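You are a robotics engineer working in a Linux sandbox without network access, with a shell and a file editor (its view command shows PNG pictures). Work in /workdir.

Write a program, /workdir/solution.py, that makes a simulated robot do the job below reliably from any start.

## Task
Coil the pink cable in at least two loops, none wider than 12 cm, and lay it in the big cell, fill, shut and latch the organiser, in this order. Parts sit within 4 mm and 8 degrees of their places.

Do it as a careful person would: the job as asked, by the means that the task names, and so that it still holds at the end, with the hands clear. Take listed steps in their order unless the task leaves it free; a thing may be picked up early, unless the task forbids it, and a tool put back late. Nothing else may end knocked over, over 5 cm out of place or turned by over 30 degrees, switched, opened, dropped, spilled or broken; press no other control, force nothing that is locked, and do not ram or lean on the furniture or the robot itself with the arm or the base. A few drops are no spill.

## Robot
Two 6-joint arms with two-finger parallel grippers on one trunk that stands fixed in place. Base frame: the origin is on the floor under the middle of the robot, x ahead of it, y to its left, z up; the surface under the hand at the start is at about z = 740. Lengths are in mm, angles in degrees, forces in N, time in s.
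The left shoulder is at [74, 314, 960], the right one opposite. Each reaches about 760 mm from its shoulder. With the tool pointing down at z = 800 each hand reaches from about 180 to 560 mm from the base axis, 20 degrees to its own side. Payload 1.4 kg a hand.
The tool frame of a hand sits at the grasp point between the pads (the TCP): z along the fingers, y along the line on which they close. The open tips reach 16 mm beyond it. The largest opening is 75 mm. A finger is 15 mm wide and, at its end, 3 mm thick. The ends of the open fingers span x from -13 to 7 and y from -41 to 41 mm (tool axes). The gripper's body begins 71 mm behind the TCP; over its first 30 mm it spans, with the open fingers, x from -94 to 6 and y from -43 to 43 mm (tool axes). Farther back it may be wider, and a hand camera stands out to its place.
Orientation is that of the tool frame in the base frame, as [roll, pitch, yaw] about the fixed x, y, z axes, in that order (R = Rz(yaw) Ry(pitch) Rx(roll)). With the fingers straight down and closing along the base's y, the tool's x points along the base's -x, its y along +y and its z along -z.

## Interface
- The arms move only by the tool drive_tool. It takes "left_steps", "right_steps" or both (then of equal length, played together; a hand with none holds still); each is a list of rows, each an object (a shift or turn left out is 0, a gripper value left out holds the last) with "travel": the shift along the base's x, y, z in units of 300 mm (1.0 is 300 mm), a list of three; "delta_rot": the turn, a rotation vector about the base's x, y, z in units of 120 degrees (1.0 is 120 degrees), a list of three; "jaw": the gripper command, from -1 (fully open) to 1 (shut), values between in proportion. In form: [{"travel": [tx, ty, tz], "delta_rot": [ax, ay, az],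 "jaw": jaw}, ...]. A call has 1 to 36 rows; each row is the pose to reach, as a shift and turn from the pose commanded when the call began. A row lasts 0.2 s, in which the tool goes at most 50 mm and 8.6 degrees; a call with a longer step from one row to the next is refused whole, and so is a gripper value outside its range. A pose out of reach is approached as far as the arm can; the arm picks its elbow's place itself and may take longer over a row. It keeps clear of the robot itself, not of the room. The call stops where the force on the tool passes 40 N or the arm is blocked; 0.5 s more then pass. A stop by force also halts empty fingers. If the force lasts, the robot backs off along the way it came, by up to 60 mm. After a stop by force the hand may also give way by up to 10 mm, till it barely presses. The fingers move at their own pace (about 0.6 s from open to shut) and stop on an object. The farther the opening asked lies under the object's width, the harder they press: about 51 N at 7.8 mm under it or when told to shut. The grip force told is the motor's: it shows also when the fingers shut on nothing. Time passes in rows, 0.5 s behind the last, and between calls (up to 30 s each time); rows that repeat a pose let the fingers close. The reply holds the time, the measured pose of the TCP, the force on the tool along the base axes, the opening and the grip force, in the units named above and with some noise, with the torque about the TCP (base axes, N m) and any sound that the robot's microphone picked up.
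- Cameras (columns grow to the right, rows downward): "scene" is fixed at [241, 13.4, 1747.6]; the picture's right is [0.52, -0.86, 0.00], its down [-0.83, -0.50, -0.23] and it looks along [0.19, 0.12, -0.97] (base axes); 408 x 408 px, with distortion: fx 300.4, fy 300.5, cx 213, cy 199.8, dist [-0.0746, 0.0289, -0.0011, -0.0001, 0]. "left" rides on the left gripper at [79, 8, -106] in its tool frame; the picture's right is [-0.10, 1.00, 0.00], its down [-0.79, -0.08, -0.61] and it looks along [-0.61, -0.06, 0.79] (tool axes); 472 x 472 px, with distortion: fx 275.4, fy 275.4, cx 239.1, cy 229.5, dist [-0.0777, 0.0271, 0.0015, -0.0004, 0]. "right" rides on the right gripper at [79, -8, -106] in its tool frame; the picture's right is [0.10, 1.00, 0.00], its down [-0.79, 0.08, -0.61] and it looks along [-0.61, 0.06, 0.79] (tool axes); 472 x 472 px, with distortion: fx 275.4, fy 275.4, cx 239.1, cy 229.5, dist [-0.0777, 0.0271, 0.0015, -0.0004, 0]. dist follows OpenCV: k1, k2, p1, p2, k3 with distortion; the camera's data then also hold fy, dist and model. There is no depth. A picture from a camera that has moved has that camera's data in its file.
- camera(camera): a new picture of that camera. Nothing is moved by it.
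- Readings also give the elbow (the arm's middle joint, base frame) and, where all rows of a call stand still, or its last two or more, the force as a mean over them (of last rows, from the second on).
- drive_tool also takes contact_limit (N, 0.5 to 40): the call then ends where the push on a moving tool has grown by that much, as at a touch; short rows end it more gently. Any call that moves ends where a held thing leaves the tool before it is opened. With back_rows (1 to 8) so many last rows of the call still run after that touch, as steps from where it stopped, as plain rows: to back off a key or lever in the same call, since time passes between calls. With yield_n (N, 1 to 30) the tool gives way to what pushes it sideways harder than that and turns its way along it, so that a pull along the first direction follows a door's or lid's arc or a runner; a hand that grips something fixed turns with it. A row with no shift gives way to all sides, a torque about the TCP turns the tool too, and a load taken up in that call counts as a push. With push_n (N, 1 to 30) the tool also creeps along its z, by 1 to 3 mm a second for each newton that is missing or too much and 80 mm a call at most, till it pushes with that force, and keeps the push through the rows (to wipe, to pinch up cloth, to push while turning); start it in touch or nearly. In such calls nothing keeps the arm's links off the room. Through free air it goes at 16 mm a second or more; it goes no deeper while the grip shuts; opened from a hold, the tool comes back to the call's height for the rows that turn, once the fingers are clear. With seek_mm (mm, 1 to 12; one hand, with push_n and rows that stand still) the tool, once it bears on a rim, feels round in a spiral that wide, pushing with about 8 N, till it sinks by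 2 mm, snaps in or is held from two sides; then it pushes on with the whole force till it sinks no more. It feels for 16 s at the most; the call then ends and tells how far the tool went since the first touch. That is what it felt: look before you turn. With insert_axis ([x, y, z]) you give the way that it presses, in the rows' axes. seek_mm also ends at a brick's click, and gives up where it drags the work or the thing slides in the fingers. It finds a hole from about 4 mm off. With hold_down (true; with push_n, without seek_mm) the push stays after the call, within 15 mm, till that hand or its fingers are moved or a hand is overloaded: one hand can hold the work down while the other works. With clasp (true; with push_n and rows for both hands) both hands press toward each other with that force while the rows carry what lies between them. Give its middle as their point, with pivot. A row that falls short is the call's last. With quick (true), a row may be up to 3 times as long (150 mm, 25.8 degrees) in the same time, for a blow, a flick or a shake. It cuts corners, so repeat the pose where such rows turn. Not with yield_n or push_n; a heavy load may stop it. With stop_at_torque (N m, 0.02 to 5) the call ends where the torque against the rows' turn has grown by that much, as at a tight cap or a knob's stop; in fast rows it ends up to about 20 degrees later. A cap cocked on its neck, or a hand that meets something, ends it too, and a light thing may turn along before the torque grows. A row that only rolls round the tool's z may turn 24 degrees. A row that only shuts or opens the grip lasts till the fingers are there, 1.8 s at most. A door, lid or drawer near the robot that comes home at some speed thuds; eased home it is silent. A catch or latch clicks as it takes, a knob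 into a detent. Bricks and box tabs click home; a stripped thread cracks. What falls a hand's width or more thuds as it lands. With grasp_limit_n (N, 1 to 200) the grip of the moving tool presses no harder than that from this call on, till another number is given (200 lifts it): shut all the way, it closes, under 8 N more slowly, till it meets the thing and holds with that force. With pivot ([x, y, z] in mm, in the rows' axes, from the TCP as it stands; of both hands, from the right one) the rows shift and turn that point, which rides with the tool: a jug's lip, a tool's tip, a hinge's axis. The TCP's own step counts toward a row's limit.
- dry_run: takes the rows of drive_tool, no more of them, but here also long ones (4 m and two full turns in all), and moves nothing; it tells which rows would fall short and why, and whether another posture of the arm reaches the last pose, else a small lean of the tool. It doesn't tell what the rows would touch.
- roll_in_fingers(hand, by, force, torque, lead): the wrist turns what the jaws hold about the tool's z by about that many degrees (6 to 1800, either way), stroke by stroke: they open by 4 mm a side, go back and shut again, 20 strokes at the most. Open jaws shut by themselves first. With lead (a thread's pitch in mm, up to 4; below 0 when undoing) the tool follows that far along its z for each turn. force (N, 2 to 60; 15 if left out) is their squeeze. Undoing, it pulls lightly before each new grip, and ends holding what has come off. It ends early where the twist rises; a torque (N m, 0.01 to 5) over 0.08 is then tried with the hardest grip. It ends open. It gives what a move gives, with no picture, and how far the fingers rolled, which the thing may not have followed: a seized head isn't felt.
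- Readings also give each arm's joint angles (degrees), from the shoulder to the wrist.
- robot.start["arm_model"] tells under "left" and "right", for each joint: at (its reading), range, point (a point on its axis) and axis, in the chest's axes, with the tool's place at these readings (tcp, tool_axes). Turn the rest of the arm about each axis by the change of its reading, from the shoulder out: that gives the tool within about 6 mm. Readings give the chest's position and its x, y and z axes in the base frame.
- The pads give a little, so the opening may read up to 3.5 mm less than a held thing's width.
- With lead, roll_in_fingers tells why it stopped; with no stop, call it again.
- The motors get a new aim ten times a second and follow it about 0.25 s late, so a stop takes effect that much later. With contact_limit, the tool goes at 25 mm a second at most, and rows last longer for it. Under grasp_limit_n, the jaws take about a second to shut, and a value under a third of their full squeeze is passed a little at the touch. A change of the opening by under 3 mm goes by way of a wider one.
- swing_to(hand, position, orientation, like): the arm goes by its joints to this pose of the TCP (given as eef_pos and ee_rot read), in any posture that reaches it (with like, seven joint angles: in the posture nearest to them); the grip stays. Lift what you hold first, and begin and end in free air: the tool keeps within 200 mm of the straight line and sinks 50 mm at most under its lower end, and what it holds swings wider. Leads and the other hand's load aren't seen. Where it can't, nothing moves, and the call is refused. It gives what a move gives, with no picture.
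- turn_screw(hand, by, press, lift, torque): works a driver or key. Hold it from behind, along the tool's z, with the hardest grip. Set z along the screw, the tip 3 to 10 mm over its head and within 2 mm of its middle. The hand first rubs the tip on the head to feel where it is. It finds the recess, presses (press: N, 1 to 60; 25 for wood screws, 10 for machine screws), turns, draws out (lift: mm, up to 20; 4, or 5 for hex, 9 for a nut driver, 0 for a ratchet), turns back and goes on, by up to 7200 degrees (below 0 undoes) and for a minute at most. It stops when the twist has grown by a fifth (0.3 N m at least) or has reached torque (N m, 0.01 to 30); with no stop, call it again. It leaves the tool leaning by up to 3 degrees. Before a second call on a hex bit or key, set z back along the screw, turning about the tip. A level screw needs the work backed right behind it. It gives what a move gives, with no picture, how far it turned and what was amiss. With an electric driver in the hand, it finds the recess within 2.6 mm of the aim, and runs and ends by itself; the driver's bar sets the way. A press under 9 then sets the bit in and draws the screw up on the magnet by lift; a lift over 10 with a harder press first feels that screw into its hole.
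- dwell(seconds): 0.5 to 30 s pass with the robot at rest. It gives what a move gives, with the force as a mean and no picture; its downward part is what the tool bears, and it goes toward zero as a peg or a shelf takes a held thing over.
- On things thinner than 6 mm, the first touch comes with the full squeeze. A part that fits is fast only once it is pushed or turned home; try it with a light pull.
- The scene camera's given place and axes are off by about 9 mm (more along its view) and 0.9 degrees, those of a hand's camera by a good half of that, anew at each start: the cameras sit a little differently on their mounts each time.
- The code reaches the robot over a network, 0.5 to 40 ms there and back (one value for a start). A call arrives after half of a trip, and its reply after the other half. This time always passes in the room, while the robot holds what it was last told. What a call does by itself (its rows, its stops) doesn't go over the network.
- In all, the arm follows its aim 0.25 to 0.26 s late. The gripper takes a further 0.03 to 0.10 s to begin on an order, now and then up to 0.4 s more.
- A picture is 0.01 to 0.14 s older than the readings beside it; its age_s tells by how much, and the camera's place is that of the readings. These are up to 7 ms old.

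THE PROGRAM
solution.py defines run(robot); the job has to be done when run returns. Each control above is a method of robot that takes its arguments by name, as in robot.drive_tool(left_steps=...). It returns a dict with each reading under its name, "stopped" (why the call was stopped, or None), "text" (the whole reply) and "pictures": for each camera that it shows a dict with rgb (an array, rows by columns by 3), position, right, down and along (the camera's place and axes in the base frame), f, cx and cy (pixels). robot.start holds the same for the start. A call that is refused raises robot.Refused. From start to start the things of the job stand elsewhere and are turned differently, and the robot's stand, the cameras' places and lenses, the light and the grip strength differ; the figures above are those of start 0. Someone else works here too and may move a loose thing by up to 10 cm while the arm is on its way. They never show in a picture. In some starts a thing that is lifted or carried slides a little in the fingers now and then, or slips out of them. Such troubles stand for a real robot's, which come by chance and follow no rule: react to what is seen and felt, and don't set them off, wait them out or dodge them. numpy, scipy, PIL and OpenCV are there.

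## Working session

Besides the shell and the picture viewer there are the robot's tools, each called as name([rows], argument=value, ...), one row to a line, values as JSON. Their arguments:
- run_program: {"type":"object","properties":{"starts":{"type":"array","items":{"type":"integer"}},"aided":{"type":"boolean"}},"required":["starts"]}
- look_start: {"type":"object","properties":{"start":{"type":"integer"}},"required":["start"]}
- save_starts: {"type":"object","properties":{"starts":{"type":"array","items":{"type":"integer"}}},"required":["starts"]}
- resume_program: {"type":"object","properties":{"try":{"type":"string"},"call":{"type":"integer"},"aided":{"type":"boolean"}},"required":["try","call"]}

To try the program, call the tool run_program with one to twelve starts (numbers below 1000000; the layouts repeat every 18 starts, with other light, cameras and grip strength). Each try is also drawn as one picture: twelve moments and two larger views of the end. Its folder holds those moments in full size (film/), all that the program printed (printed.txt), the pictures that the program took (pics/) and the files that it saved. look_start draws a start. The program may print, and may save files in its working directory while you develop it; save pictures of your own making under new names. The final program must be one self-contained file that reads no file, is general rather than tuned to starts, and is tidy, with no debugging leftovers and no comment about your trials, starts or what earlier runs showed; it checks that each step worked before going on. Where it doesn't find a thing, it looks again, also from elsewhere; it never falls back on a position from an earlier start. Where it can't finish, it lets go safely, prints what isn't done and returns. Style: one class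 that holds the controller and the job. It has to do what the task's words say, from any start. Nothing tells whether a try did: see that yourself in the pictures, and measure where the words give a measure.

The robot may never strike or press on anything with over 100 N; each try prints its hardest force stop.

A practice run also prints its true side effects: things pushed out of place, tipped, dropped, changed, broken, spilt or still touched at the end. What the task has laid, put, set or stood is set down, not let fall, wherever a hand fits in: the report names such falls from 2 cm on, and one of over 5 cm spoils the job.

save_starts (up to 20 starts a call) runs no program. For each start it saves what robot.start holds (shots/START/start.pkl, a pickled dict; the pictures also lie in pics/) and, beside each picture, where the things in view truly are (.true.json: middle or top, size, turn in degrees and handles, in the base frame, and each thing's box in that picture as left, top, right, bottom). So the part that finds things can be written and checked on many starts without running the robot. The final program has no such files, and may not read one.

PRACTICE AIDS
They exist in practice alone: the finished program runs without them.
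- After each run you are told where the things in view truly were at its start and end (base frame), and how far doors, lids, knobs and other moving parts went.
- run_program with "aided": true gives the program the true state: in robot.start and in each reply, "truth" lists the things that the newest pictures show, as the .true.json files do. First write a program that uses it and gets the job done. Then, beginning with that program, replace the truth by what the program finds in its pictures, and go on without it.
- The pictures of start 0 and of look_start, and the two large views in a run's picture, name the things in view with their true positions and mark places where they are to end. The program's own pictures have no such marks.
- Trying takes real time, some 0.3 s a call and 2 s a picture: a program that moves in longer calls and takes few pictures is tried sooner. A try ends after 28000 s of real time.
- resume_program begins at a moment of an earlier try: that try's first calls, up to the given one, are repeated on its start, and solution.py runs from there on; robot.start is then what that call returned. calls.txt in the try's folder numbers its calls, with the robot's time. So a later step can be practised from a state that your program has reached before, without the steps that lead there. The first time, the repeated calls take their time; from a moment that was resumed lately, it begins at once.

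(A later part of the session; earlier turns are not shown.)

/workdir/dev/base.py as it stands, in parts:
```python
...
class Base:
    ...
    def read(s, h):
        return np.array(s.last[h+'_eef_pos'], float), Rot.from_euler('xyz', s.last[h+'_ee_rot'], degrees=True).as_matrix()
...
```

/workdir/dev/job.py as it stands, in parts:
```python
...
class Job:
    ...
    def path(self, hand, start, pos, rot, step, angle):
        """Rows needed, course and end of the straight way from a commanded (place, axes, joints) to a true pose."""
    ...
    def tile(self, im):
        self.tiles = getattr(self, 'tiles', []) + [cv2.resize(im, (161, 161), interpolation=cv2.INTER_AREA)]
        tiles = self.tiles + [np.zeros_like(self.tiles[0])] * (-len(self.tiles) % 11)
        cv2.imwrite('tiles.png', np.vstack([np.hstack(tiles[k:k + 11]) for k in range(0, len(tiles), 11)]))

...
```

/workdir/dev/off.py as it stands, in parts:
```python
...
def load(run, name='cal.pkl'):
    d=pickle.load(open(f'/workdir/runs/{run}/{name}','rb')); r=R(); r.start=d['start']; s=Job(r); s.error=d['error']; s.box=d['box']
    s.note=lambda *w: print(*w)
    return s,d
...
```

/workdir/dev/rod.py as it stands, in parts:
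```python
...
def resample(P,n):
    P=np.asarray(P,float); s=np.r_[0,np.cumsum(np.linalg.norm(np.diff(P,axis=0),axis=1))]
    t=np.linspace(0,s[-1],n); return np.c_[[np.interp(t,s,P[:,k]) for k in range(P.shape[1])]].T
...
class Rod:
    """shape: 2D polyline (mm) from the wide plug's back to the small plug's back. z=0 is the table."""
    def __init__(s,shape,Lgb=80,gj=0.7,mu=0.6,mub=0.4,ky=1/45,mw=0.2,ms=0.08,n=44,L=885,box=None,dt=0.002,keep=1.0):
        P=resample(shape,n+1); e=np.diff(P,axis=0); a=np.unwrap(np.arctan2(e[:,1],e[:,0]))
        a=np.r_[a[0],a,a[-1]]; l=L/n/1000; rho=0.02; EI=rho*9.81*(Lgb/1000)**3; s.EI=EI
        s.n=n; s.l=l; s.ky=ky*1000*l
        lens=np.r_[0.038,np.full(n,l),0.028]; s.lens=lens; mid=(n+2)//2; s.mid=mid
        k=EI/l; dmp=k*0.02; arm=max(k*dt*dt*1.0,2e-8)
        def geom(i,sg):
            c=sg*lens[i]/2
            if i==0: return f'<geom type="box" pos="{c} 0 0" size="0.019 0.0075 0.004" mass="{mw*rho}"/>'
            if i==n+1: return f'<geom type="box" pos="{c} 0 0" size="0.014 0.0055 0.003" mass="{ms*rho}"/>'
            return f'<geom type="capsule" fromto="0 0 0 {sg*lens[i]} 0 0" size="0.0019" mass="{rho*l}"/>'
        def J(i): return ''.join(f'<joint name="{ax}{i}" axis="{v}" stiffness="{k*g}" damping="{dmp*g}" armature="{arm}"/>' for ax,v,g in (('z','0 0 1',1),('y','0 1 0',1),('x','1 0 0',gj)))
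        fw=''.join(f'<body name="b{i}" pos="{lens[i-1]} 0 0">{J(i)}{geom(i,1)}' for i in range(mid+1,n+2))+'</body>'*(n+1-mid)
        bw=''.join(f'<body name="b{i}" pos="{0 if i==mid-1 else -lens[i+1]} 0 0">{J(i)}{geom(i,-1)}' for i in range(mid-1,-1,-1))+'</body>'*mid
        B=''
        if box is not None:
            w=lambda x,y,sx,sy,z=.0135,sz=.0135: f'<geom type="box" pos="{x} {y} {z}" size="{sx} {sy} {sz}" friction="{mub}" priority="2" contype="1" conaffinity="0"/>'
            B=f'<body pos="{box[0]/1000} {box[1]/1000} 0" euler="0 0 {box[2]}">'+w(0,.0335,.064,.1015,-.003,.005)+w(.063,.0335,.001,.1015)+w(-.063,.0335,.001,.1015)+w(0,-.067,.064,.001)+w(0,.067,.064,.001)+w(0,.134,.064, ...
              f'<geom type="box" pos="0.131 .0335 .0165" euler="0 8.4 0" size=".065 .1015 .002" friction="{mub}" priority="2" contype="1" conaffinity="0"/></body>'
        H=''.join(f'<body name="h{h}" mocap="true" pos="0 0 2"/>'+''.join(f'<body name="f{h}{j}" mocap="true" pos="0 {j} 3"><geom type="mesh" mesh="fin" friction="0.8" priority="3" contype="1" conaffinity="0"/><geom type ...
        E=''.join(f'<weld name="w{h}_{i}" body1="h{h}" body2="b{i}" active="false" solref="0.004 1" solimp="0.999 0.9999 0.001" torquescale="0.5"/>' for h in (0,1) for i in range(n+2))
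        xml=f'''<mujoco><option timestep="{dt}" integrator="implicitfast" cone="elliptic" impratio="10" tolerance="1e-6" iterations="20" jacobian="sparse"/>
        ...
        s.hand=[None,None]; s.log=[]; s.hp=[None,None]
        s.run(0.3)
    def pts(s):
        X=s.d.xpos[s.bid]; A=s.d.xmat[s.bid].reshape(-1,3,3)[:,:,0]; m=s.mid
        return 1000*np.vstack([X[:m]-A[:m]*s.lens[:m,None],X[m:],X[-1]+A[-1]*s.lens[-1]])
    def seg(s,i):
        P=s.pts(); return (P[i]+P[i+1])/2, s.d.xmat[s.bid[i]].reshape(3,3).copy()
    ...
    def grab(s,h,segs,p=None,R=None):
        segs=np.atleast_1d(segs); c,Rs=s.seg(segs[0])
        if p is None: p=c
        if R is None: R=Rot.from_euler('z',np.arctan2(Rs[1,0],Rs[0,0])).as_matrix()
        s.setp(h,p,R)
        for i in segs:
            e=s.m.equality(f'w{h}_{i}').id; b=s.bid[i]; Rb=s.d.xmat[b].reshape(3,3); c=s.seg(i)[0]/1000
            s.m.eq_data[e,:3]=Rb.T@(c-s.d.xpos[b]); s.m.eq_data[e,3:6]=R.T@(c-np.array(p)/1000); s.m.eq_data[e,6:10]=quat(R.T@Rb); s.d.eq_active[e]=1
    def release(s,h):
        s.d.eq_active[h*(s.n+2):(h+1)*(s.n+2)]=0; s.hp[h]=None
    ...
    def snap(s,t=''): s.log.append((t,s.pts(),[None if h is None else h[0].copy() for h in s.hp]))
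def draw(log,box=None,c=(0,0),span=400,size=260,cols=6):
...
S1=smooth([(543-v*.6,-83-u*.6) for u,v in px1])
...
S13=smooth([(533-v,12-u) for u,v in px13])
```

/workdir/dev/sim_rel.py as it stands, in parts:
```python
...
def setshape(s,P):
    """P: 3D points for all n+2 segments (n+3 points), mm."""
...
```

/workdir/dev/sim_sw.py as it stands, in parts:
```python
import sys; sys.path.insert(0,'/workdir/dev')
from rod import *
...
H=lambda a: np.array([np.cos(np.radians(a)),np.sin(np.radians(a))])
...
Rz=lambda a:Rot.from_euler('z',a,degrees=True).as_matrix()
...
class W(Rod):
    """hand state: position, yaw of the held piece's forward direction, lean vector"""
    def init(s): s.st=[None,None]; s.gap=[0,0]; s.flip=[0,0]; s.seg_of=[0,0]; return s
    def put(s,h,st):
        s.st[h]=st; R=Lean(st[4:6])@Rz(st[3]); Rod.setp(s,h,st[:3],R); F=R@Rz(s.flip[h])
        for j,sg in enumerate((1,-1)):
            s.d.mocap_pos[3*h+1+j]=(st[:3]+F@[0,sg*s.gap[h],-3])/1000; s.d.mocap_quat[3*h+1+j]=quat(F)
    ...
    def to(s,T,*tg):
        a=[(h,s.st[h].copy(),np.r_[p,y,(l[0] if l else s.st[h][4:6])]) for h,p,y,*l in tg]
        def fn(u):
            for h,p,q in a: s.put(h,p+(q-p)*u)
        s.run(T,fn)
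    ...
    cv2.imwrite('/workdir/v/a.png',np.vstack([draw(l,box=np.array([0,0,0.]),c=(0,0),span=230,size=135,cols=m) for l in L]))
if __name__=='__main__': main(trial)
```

View /workdir/v/a.png

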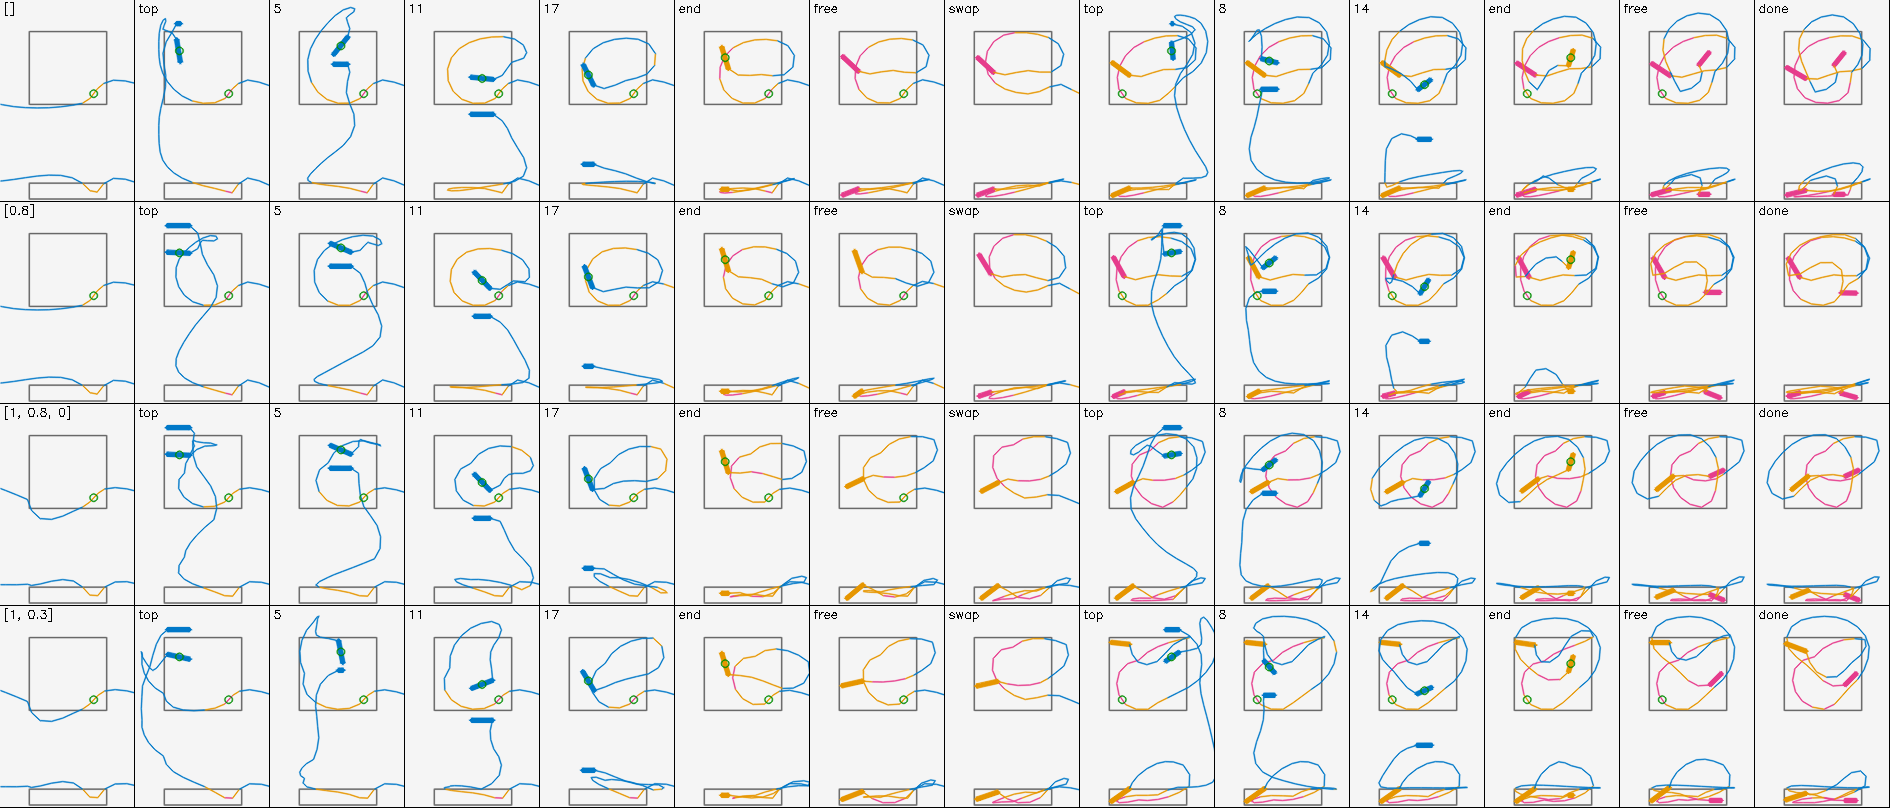

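```bash
cd /workdir
sed -i 's/def __init__(s,shape,Lgb=80,/def __init__(s,shape,l0=0.038,l1=0.028,settle=0.3,Lgb=80,/; s/lens=np.r_\[0.038,np.full(n,l),0.028\]/lens=np.r_[l0,np.full(n,l),l1]/; s/        s.run(0.3)/        s.run(settle)/' dev/rod.py
python - <<'E'
t=open('/workdir/dev/rod.py').read()
t=t.replace('''size="0.019 0.0075 0.004" mass''','''size="{l0/2} {0.0075 if l0>.03 else .002} {0.004 if l0>.03 else .002}" mass''').replace('''size="0.014 0.0055 0.003" mass''','''size="{l1/2} {0.0075 if l1>.03 else .0055} {0.004 if l1>.03 else .003}" mass''')
open('/workdir/dev/rod.py','w').write(t)
E
cat > dev/opt_lobe.py <<'E'
import sys,time,pickle; sys.path.insert(0,'/workdir/dev')
from sim_sw import *
from sim_rel import setshape
def halves():
    out=[]
    for S in (S1,S13):
        P=resample(S,45); a=np.unwrap(np.arctan2(*np.diff(P,axis=0).T[::-1])); k=np.diff(a)
        out+=[(k,0),(k[::-1],1)]
    return out
HV=halves()
def world(seed,L,dt=.004):
    g=np.random.default_rng(seed); k,wide=HV[seed%4]; L=L+g.uniform(-25,25); n=int(round(L/20.1))
    s=W(np.c_[np.linspace(0,1,5)*L,np.full(5,-400)],l0=.015,l1=.038 if wide else .028,settle=.004,Lgb=98*g.uniform(.92,1.08),gj=g.uniform(.7,1.1),mu=g.uniform(.5,.8),mub=g.uniform(.4,.8),ky=g.uniform(.9,1.1)/50,mw=.15,ms=.15 if wide else .07,n=n,L=L,box=(0,0,g.uniform(-35,35)),dt=dt).init()
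    mem=np.clip(np.r_[k,0][-(n+1):],-.45,.45)+g.normal(0,.06,n+1); mem[-1]+=g.uniform(0,.7); mem[0]+=g.uniform(0,.5)
    sg=np.where(np.arange(n+1)<s.mid,-1,1)
    # start: an arc from the anchor, rising to the plug
    Ls=s.lens*1000; t=np.radians(180+np.r_[0,np.cumsum(mem)]*0+np.linspace(0,200,n+2)); up=np.radians(np.linspace(0,25,n+2))
    P=np.vstack([[0,0,0],np.cumsum(Ls[:,None]*np.c_[np.cos(t)*np.cos(up),np.sin(t)*np.cos(up),np.sin(up)],0)]); P+=[0,50,45]-(P[0]+P[1])/2
    s.m.qpos_spring[s.qz]=mem*sg; s.m.qpos_spring[s.qy]=g.normal(0,.05,n+1); setshape(s,P)
    s.grab(0,0,R=Rz(180)); s.gap[0]=4.2; s.flip[0]=180*g.integers(2); s.put(0,np.r_[0,50,45,180,0,0.])
    c,R=s.seg(n+1); s.grab(1,n+1,R=R); s.gap[1]=10 if wide else 8; s.flip[1]=180; s.st[1]=np.r_[c,380,-25*H(20)]
    return s,g
NW=6
def unpack(x): return x[:4],x[4:].reshape(NW,4)
def run(x,seed,L,Y,log=False):
    s,g=world(seed,L); A,Wp=unpack(x); ea=np.r_[g.normal(0,5,2),g.normal(0,2)]; eh=np.r_[g.normal(0,5,2),g.normal(0,2)]; Y=Y+g.uniform(-25,25)
    hy=180+A[2]+g.normal(0,6); anchor=(0,np.r_[0,A[0],A[1]]+ea,hy,40*H(hy-90)+A[3]*H(hy))
    lean=lambda z:-np.clip(z/8,0,35)*H(45)
    for j,w in enumerate(Wp):
        y=180+Y-w[3]; tg=[(1,w[:3]+eh,y,lean(w[2])*g.uniform(.3,1.2))]
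        T=1.0 if j==0 else .55
        s.to(T,*(tg+[anchor] if j==0 else tg))
        if log: s.snap(j)
    s.run(.1); s.release(1); s.run(.5); P=s.pts()
    if not np.isfinite(P).all(): return 100,[]
    Q=P[3:,:2]@Rz(s.box[2])[:2,:2]; out=np.maximum(np.abs(Q)-[60,64],0).max(1); z=P[3:,2]
    a=np.unwrap(np.arctan2(P[:,1],P[:,0])); turn=(a[-1]-a[0])/2/np.pi; r=np.linalg.norm(P[:-1,:2],axis=1)
    c=np.sqrt(out.max())+.1*out.mean()+.15*np.maximum(z[3:]-20,0).mean()+.04*max(0,z[3:].max()-25)+6*max(0,1.3-turn*440/L)+.05*max(0,r.max()-56)+.05*max(0,25-r.min())
    if log: s.snap('%.1f t%.2f'%(c,turn))
    return c,[(t,P,Hh,s.box[2]) for t,P,Hh in s.log]
def limits(x):
    A,Wp=unpack(x); p=0
    p+=max(0,ZA-A[1])+max(0,A[0]-58)+max(0,abs(A[3])-25)*.3
    for j,w in enumerate(Wp):
        p+=max(0,w[2]-330)*.2+max(0,-w[3])*.3+max(0,np.hypot(w[0],w[1])-150)*.2
        if w[2]<220: p+=max(0,80-np.hypot(w[0],w[1]-A[0]))*.3+max(0,w[1]-(A[0]-50))*.3
        p+=max(0,(14 if np.hypot(w[0],w[1])<42 else 40)-w[2])*.5
    p+=max(0,Wp[-1,2]-24)*.5+max(0,np.hypot(*Wp[-1,:2])-42)*.5
    return p*.3
ZA=24
def ev(a): return run(*a)[0]
def show(x,L,Y,seeds,pool):
    R=pool.starmap(run,[(x,k,L,Y,True) for k in seeds]); ims=[draw([l[:3] for l in r[1]],box=np.array([0,0,r[1][0][3]]),span=230,size=120,cols=7) for r in R]
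    cv2.imwrite('/workdir/v/a.png',np.vstack([np.hstack(ims[i:i+2]) for i in range(0,len(ims),2)])); return [round(r[0],1) for r in R]
X0=np.r_[48,26,10,10, 0,-10,300,120, 25,-20,240,90, 25,-5,180,60, -20,-25,120,30, -10,-45,60,0, 25,-30,20,0.]
SG=np.r_[5,4,15,10,np.tile([22,22,25,35],5),15,12,3,15.]
def cma(x,sg,L,Y,gens,pool,lam=16,ns=3,name='o'):
    n=len(x); mu=lam//2; w=np.log(mu+.5)-np.log(np.arange(1,mu+1)); w/=w.sum(); me=1/(w**2).sum()
    C=np.eye(n); pc=np.zeros(n); cc=4/(n+4); c1=2/((n+1.3)**2+me)*3; cm=3*2*(me-2+1/me)/((n+2)**2+me); g=np.random.default_rng(); sig=1
    for it in range(gens):
        B=np.linalg.cholesky(C); Z=g.standard_normal((lam//2,n))@B.T; Z=np.vstack([Z,-Z]); X=x+sig*Z*sg; seeds=g.integers(10**6)*4+np.arange(ns)+g.integers(4)
        f=np.array(pool.map(ev,[(c,int(k),L,Y) for c in X for k in seeds],chunksize=ns)).reshape(lam,ns).mean(1); F=f+[limits(c) for c in X]
        o=np.argsort(F)[:mu]; d=w@Z[o]; x=x+sig*d*sg; pc=(1-cc)*pc+np.sqrt(cc*(2-cc)*me)*d
        C=(1-c1-cm)*C+c1*np.outer(pc,pc)+cm*(Z[o].T*w)@Z[o]; sig*=.975
        print(it,'med %.2f best %.2f lim %.2f'%(np.median(f),f[o[0]],limits(x)),flush=True); pickle.dump(x,open(f'/workdir/v/{name}.pkl','wb'))
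    return x
if __name__=='__main__':
    L,Y,gens=map(int,sys.argv[1:4]); name=sys.argv[4]; x=pickle.load(open(f'/workdir/v/{sys.argv[5]}.pkl','rb')) if len(sys.argv)>5 else X0
    with Pool(2) as pool:
        if gens: x=cma(x,SG*(float(sys.argv[6]) if len(sys.argv)>6 else 1),L,Y,gens,pool,name=name)
        t=time.time(); print(show(x,L,Y,range(10),pool),time.time()-t); print(np.round(x[:4])); print(np.round(x[4:]).reshape(-1,4))
E
export OMP_NUM_THREADS=1 OPENBLAS_NUM_THREADS=1; python dev/opt_lobe.py 440 470 0 o
```

```text
[np.float64(15.9), np.float64(12.1), np.float64(6.9), np.float64(12.7), np.float64(14.9), np.float64(14.1), np.float64(6.8), np.float64(13.6), np.float64(15.2), np.float64(13.3)] 2.490471839904785
[48. 26. 10. 10.]
[[  0. -10. 300. 120.]
 [ 25. -20. 240.  90.]
 [ 25.  -5. 180.  60.]
 [-20. -25. 120.  30.]
 [-10. -45.  60.   0.]
 [ 25. -30.  20.   0.]]
```

View /workdir/v/a.png

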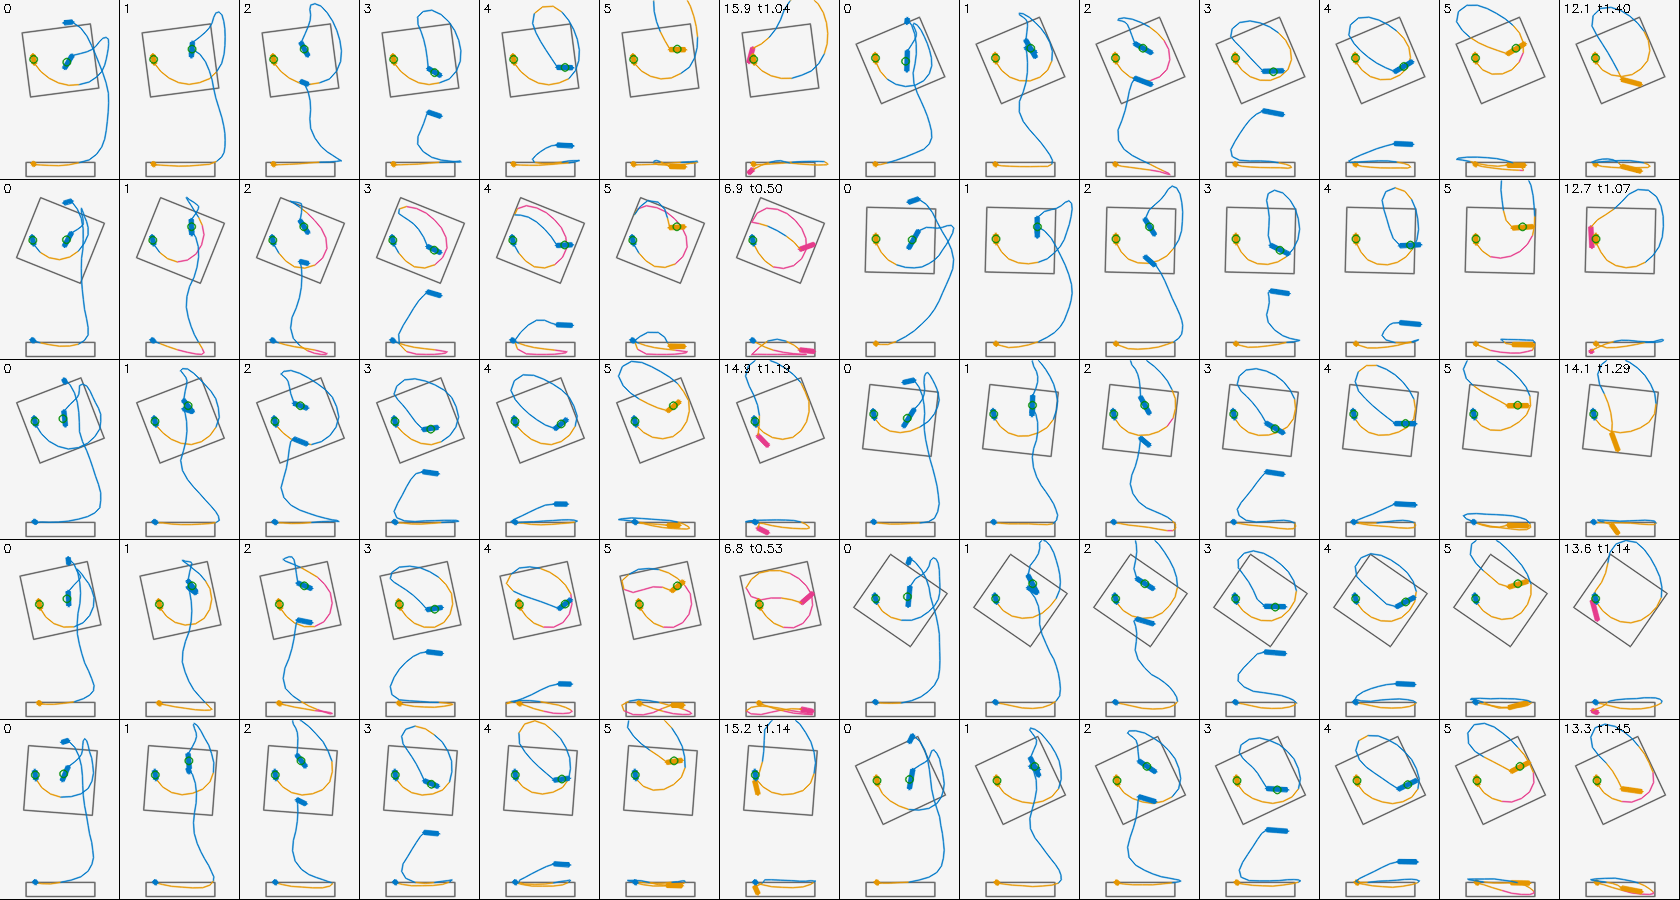

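```bash
cd /workdir; export OMP_NUM_THREADS=1 OPENBLAS_NUM_THREADS=1; (python dev/opt_lobe.py 440 470 35 o470 > v/o470.log 2>&1 &) ; sed -n 1,330p dev/job.py
```

```text
"""Coil the pink cable, pack the cable organiser, shut it and latch it."""
from itertools import product

import cv2
import numpy as np
from scipy import ndimage as ndi
from scipy.spatial.transform import Rotation

HANDS = ('left', 'right')
SIDE = {'left': 1, 'right': -1}
JOINTS = [0, 1, 3, 4, 5, 6]         # the joints that move, among the seven readings
TABLE = 740.0
RIM = 767.0                         # top of the organiser's walls
TIP = 16.0                          # the fingertips reach this far beyond the TCP
CAMERA = np.array([79.0, 0.0, -106.0])
HINGE = 66.0                        # behind the middle of the big cell
LID_OPEN = 188.4
PAD = np.array([0.0, 0.0, 13.0])    # where the fingertips pinch, in the tool frame
PLUG_PLACES = [(470, -300), (470, -150), (480, -430), (560, -250), (350, -250), (350, -420), (480, -20)]


def turn(axis, degrees):
    """Rotation matrix about 'x', 'y', 'z' or a unit vector."""
    axis = np.eye(3)['xyz'.index(axis)] if isinstance(axis, str) else np.asarray(axis, float)
    x, y, z = axis
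    cross = np.array([[0, -z, y], [z, 0, -x], [-y, x, 0]])
    angle = np.radians(degrees)
    return np.eye(3) + np.sin(angle) * cross + (1 - np.cos(angle)) * cross @ cross


def spin(vector):
    """Rotation matrix of a rotation vector in degrees."""
    return Rotation.from_rotvec(vector, degrees=True).as_matrix()


def twist(matrix):
    """Rotation vector, in degrees, of a rotation matrix."""
    return Rotation.from_matrix(matrix).as_rotvec(degrees=True)


def facing(yaw, lean=0.0, roll=0.0):
    """Tool axes with the fingers down, the camera behind them as seen along yaw, and the tips leaning ahead."""
    return turn('z', yaw) @ turn('y', -lean) @ turn('x', roll) @ np.diag([-1.0, 1.0, -1.0])


def heading(degrees):
    return np.array([np.cos(np.radians(degrees)), np.sin(np.radians(degrees))])


def bearing(vector):
    return np.degrees(np.arctan2(vector[1], vector[0]))


def wrap(degrees):
    return (degrees + 180.0) % 360.0 - 180.0


def lid_point(along, depth, angle=LID_OPEN):
    """(back, height) of a point of the lid, `along` from the hinge and `depth` outside its rim."""
    c, s = heading(angle)
    return HINGE - along * c + depth * s, RIM + along * s + depth * c


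def organiser_lines():
    """Bright lines of the open organiser as (left, back, height) from the middle of the big cell."""
    def frame(right, left, near, far):
        near, far = np.array(near, float), np.array(far, float)
        trim = 4 * (far - near) / np.linalg.norm(far - near)
        return [((right + 4, *near), (left - 4, *near)), ((right + 4, *far), (left - 4, *far)),
                ((right, *(near + trim)), (right, *(far - trim))), ((left, *(near + trim)), (left, *(far - trim)))]
    lines = frame(-67, 133.5, (-63, RIM), (63, RIM))
    lines += [((66.9, -61, 766.2), (66.9, 61, 766.2)), ((69, 0, 766.2), (131.5, 0, 766.2))]
    lines += frame(-54.9, 121.6, (-50.6, 741.2), (50.6, 741.2))
    lines += frame(-67, 133.2, lid_point(2.2, 0.9), lid_point(127.4, 0.9))
    lines += frame(-54.9, 121.6, lid_point(12.5, 7), lid_point(116.5, 7))
    return np.array(lines, float)


LINES = organiser_lines()
RIM_LINES, BODY_LINES = 6, 10       # how many of the lines belong to the rim, and to the body


class Job:
    """The controller of the two arms and the job that they do."""

    class Failed(Exception):
        """A step could not be finished."""

    def __init__(self, robot):
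        self.robot = robot
        self.reply = robot.start
        chest = np.array(robot.start['chest position'], float)
        self.arm = {}
        for hand in HANDS:
            model = robot.start['arm_model'][hand]
            axes = np.array(model['axis'], float)[JOINTS]
            self.arm[hand] = dict(
                at=np.array(model['at'], float)[JOINTS], range=np.array(model['range'], float)[JOINTS],
                points=np.array(model['point'], float)[JOINTS] + chest,
                axes=axes / np.linalg.norm(axes, axis=1)[:, None], tcp=np.array(model['tcp'], float) + chest,
                tool=Rotation.from_matrix(np.array(model['tool_axes'], float).T).as_matrix())
        self.error = {hand: np.zeros(12) for hand in HANDS}     # joint offsets; camera shift and turn on its mount
        self.command = {hand: self.reading(hand) for hand in HANDS}
        self.target = dict(self.command)
        self.level = {hand: 0.0 for hand in HANDS}              # how much higher than reckoned the tips touch
        self.bench = None                                       # where the pink cable is coiled
        self.box = None                                         # x, y of the big cell and the heading of its back

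    # ---------------------------------------------------------------- kinematics

    def chain(self, hand, angles):
        """Tool pose at these joint angles, with a point on each joint's axis and that axis."""
        arm = self.arm[hand]
        rot, shift, points, axes = np.eye(3), np.zeros(3), [], []
        for point, axis, change in zip(arm['points'], arm['axes'], angles - arm['at']):
            points.append(rot @ point + shift)
            axes.append(rot @ axis)
            step = turn(axis, change)
            shift = rot @ (point - step @ point) + shift
            rot = rot @ step
        return rot @ arm['tcp'] + shift, rot @ arm['tool'], np.array(points), np.array(axes)

    def solve(self, hand, pos, rot, margin=2.0):
        """Joint readings that truly put the tool at this pose, or None."""
        arm, offset = self.arm[hand], self.error[hand][:6]
        low, high = arm['range'][:, 0] + margin, arm['range'][:, 1] - margin
        base = bearing(pos[:2] - arm['points'][0, :2]) * arm['axes'][0, 2]
        wrist = wrap(bearing(-rot[:2, 0]) - base * arm['axes'][0, 2]) * np.sign(arm['axes'][5, 2])
        angles = np.clip([base, 25, 95, 55, 90, wrist], low, high)
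        for _ in range(50):
            p, r, points, axes = self.chain(hand, angles + offset)
            miss = np.r_[pos - p, np.radians(twist(rot @ r.T)) * 150]
            size = np.linalg.norm(miss)
            if size < 0.1:
                return angles
            jac = np.vstack([np.cross(axes, p - points).T, axes.T * 150])
            step = np.linalg.solve(jac.T @ jac + 25 * np.eye(6), jac.T @ miss * min(1, 100 / size))
            angles = np.clip(angles + np.degrees(step), low, high)
        return None

    def reachable(self, hand, pos, rot, margin=4.0):
        """Whether the arm reaches this pose with the hand clear of the robot's platform."""
        parts = pos + np.array([CAMERA, CAMERA + [15, 0, -20], [-94, 43, -85], [-94, -43, -85], [0, 43, -85],
                                [0, -43, -85], [-120, 0, -150]]) @ rot.T
        if np.any((parts[:, 0] < 188) & (parts[:, 2] < 915)):
            return False
        return self.solve(hand, np.asarray(pos, float), rot, margin) is not None

    def angles(self, hand):
        return np.array(self.reply[hand + '_joint angles'], float)[JOINTS]

    def reading(self, hand):
        return (np.array(self.reply[hand + '_eef_pos'], float),
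                Rotation.from_euler('xyz', self.reply[hand + '_ee_rot'], degrees=True).as_matrix())

    def corrected(self, hand, angles, pos, rot):
        """Where something on the hand truly is that is read at this pose."""
        p0, r0, _, _ = self.chain(hand, angles)
        p1, r1, _, _ = self.chain(hand, angles + self.error[hand][:6])
        fix = r1 @ r0.T
        return p1 + fix @ (pos - p0), fix @ rot

    def pose(self, hand):
        return self.corrected(hand, self.angles(hand), *self.reading(hand))

    def opening(self, hand):
        return self.reply[hand + '_grip_width']

    # ---------------------------------------------------------------- motion

    def swivel(self, hand, angles):
        """How far the first and the last joint together turn a hand about the vertical."""
        signs = np.sign(self.arm[hand]['axes'][:, 2])
        return angles[0] * signs[0] + angles[5] * signs[5]

    def path(self, hand, start, pos, rot, step, angle):
        """Rows needed, course and end of the straight way from a commanded (place, axes, joints) to a true pose."""
        angles = self.solve(hand, pos, rot, 0.5)
        if angles is None:
            raise self.Failed(f'the {hand} hand cannot reach {np.round(pos)}')
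        (p0, r0, before), (p1, r1, _, _) = start, self.chain(hand, angles)
        total = r1 @ r0.T
        yaw = bearing([total[0, 0] + total[1, 1], total[1, 0] - total[0, 1]])
        wanted = self.swivel(hand, angles) - self.swivel(hand, before)
        yaw = wanted + wrap(yaw - wanted)       # the way round that the wrist's range allows
        tilt = twist(turn('z', -yaw) @ total)
        swing = np.hypot(abs(yaw) + abs(tilt[2]), np.linalg.norm(tilt[:2]))
        return (int(np.ceil(max(np.linalg.norm(p1 - p0) / step, swing / angle, 1))),
                lambda share: (p0 + (p1 - p0) * share, turn('z', yaw * share) @ spin(tilt * share) @ r0), (p1, r1, angles))

    def drive(self, *goals, step=45.0, angle=8.3, jaw=None, hold=0, **options):
        """Take the hands in straight lines through true poses {hand: (position, axes[, opening])}; False if short."""
        last = {hand: (*self.command[hand], self.angles(hand)) for hand in goals[0]}
        poses = []
        for goal in goals:
            paths = {hand: self.path(hand, last[hand], np.array(aim[0], float), aim[1], step, angle)
                     for hand, aim in goal.items()}
            count = max(path[0] for path in paths.values())
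            poses += [{hand: (*path[1]((k + 1) / count), (*goal[hand], jaw)[2]) for hand, path in paths.items()}
                      for k in range(count)]
            last = {hand: path[2] for hand, path in paths.items()}
        self.target.update({hand: (np.array(aim[0], float), aim[1]) for hand, aim in goals[-1].items()})
        poses += poses[-1:] * hold
        for part in np.array_split(np.array(poses), (len(poses) + 21) // 22):
            rows = {}
            for hand in last:
                p0, r0 = self.command[hand]
                rows[hand + '_steps'] = [
                    dict(travel=list((p - p0) / 300), delta_rot=list(twist(r @ r0.T) / 120),
                         **({} if width is None else {'jaw': float(np.clip(1 - width / 37.5, -1, 1))}))
                    for p, r, width in (pose[hand] for pose in part)]
                self.command[hand] = part[-1][hand][:2]
            self.reply = self.robot.drive_tool(**rows, **options)
            behind = max(np.linalg.norm(self.reading(hand)[0] - self.command[hand][0]) for hand in last)
            if self.reply['stopped'] or 'out of reach' in self.reply['text'] or behind > 45:
                self.note('short:', round(behind), [l for l in self.reply['text'].split('\n') if not l.startswith(('left_', 'right_', 'chest', 't:'))])
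                for hand in last:
                    self.command[hand], self.target[hand] = self.reading(hand), self.pose(hand)
                return False
        return True

    def move(self, hand, pos=None, rot=None, **options):
        pos = self.target[hand][0] if pos is None else pos
        rot = self.target[hand][1] if rot is None else rot
        return self.drive({hand: (pos, rot)}, **options)

    def grip(self, hand, width, hold=0, **options):
        """Open to this width; 0 shuts the fingers with their full squeeze."""
        return self.move(hand, jaw=width, hold=hold, **options)

    def park(self, hand):
        """Take a hand up and out to its own side."""
        pos, rot = self.pose(hand)
        if pos[2] < 880:
            self.rise(hand, 890)
        self.move(hand, [280, 440 * SIDE[hand], 950], facing(10 * SIDE[hand]))

    def rise(self, hand, height):
        """Go straight up, as near to this height as the arm reaches."""
        pos, rot = self.target[hand]
        for z in np.arange(height, pos[2], -15.0):
            if self.solve(hand, np.r_[pos[:2], z], rot) is not None:
                return self.move(hand, np.r_[pos[:2], z])
        return False

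    def tip(self, hand):
        pos, rot = self.pose(hand)
        return pos + rot @ PAD

    def tilted(self, hand, point, yaw, tilt):
        """Tool axes for this yaw with the fingers pointing outward from the arm's first axis by tilt."""
        return turn(np.r_[heading(self.radial(hand, point) - 90), 0], tilt) @ facing(yaw)

    def resting(self, hand, point, rot, width, surface):
        """Place of the TCP with the pads round a point and the lowest corner of the fingers on a surface."""
        low = TIP * -rot[2, 2] + 6 * abs(rot[2, 0]) + width / 2 * abs(rot[2, 1])
        return np.r_[np.asarray(point)[:2] - (rot @ PAD)[:2], surface + low + self.level[hand]]

    def stance(self, hand, point, yaw, surface=TABLE, clear=60.0):
        """The most upright tool axes, near this yaw, that reach a point and keep the wrist off what stands behind."""
        for lean, aside in sorted(product((0, 10, 20, 30, 38, 46), (0, -12, 12, -24, 24, -36, 36)),
                                  key=lambda option: option[0] + 1.5 * abs(option[1])):
            outward = np.sign(np.cos(np.radians(yaw + aside - self.radial(hand, point))))
            rot = facing(yaw + aside, lean * outward)
            pos = self.resting(hand, point, rot, 0, surface)
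            front = (pos + np.array([[-130, 0, -130], [-94, 43, -71], [-94, -43, -71], CAMERA]) @ rot.T)[:, 0].max()
            if front < max(570, point[0] + 45) and all(self.reachable(hand, pos + [0, 0, up], rot) for up in (-8, clear)):
                return rot
        return None

    def pinch(self, hand, point, rot, width, surface=TABLE):
        """Set the open fingertips lightly on the surface round a point and shut them; gives the opening."""
        pos = self.resting(hand, point, rot, width, surface)
        self.move(hand, pos + [0, 0, 45], rot, jaw=width)
        self.move(hand, pos + [0, 0, 9], step=20)
        lag = np.clip(self.pose(hand)[0] - self.target[hand][0], -8, 8)
        for deeper in (4, 8, 12):
            self.move(hand, pos - lag - [0, 0, deeper], step=5, hold=1)
            above = self.pose(hand)[0][2] - pos[2]
            if above + deeper > 2.0:
                break
        self.note('pinch', hand, np.round(point), width, 'lag', lag, 'err', self.pose(hand)[0] - pos, deeper, self.reply[hand + '_ft_force'])
        self.level[hand] += np.clip(above, -4, 1)
        self.move(hand, pos - lag + [0, 0, min(above, 1) - 2], jaw=0, hold=3)
        return self.opening(hand)

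    def note(self, *words):
        print(round(self.reply['t'], 1), *words, file=open('log.txt', 'a'))

    # ---------------------------------------------------------------- pictures

    def picture(self, hand):
        """A picture of a hand's camera with the joint readings that go with it."""
        self.reply = {**self.reply, **self.robot.camera(camera=hand)}
        shot = self.reply['pictures'][hand]
        rgb = np.asarray(shot['rgb'], np.float32)
        return dict(hand=hand, rgb=rgb, angles=self.angles(hand), tool=self.reading(hand),
                    focal=np.array([shot['f'], shot['fy']]), middle=np.array([shot['cx'], shot['cy']]),
                    dist=np.array(shot['dist'], float), pos=np.array(shot['position'], float),
                    rot=np.array([shot['right'], shot['down'], shot['along']], float).T,
                    bright=np.log(cv2.GaussianBlur(0.6 * rgb[..., 2] + 0.4 * rgb[..., 1], (0, 0), 0.7) + 25))

    def camera(self, view):
        """True place and axes of the camera that took a view."""
        hand, error = view['hand'], self.error[view['hand']]
        pos, rot = self.corrected(hand, view['angles'], view['pos'], view['rot'])
        tool = self.chain(hand, view['angles'] + error[:6])[1]
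        return pos + tool @ error[6:9], spin(tool @ error[9:]) @ rot

    def project(self, view, points, camera=None):
        """Pixels of points in the base frame; those out of sight land outside the picture."""
        pos, rot = camera or self.camera(view)
        local = (np.asarray(points, float) - pos) @ rot
        x, y = (local[..., k] / np.maximum(local[..., 2], 1e-3) for k in (0, 1))
        r2 = np.minimum(x * x + y * y, 3.0)
        k1, k2, p1, p2, k3 = view['dist']
        radial = 1 + r2 * (k1 + r2 * (k2 + r2 * k3))
        bent = np.stack([x * radial + 2 * p1 * x * y + p2 * (r2 + 2 * x * x),
                         y * radial + 2 * p2 * x * y + p1 * (r2 + 2 * y * y)], -1)
        return np.where((r2 < 3.0)[..., None], bent * view['focal'] + view['middle'], -99.0)

    def overhead(self, view, layer, centre, half, height, yaw=0.0, cell=1.0, fill=0.0):
        """A layer of a view on a level plane: rows run along yaw, columns to the left of it."""
        rows, cols = (np.arange(-(n // cell), n // cell + 1) * cell for n in np.broadcast_to(half, 2))
        flat = centre[:2] + rows[:, None, None] * heading(yaw) + cols[None, :, None] * heading(yaw + 90)
        pixels = self.project(view, np.dstack([flat, np.full(flat.shape[:2], height)])).astype(np.float32)
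        return cv2.remap(layer, pixels[..., 0], pixels[..., 1], cv2.INTER_LINEAR, borderValue=fill)

    def aim(self, hand, point, yaw=0.0, lean=0.0, roll=0.0, height=920.0):
        """A reachable pose, leaning more if need be, whose camera has the point in the clear part of its picture."""
```

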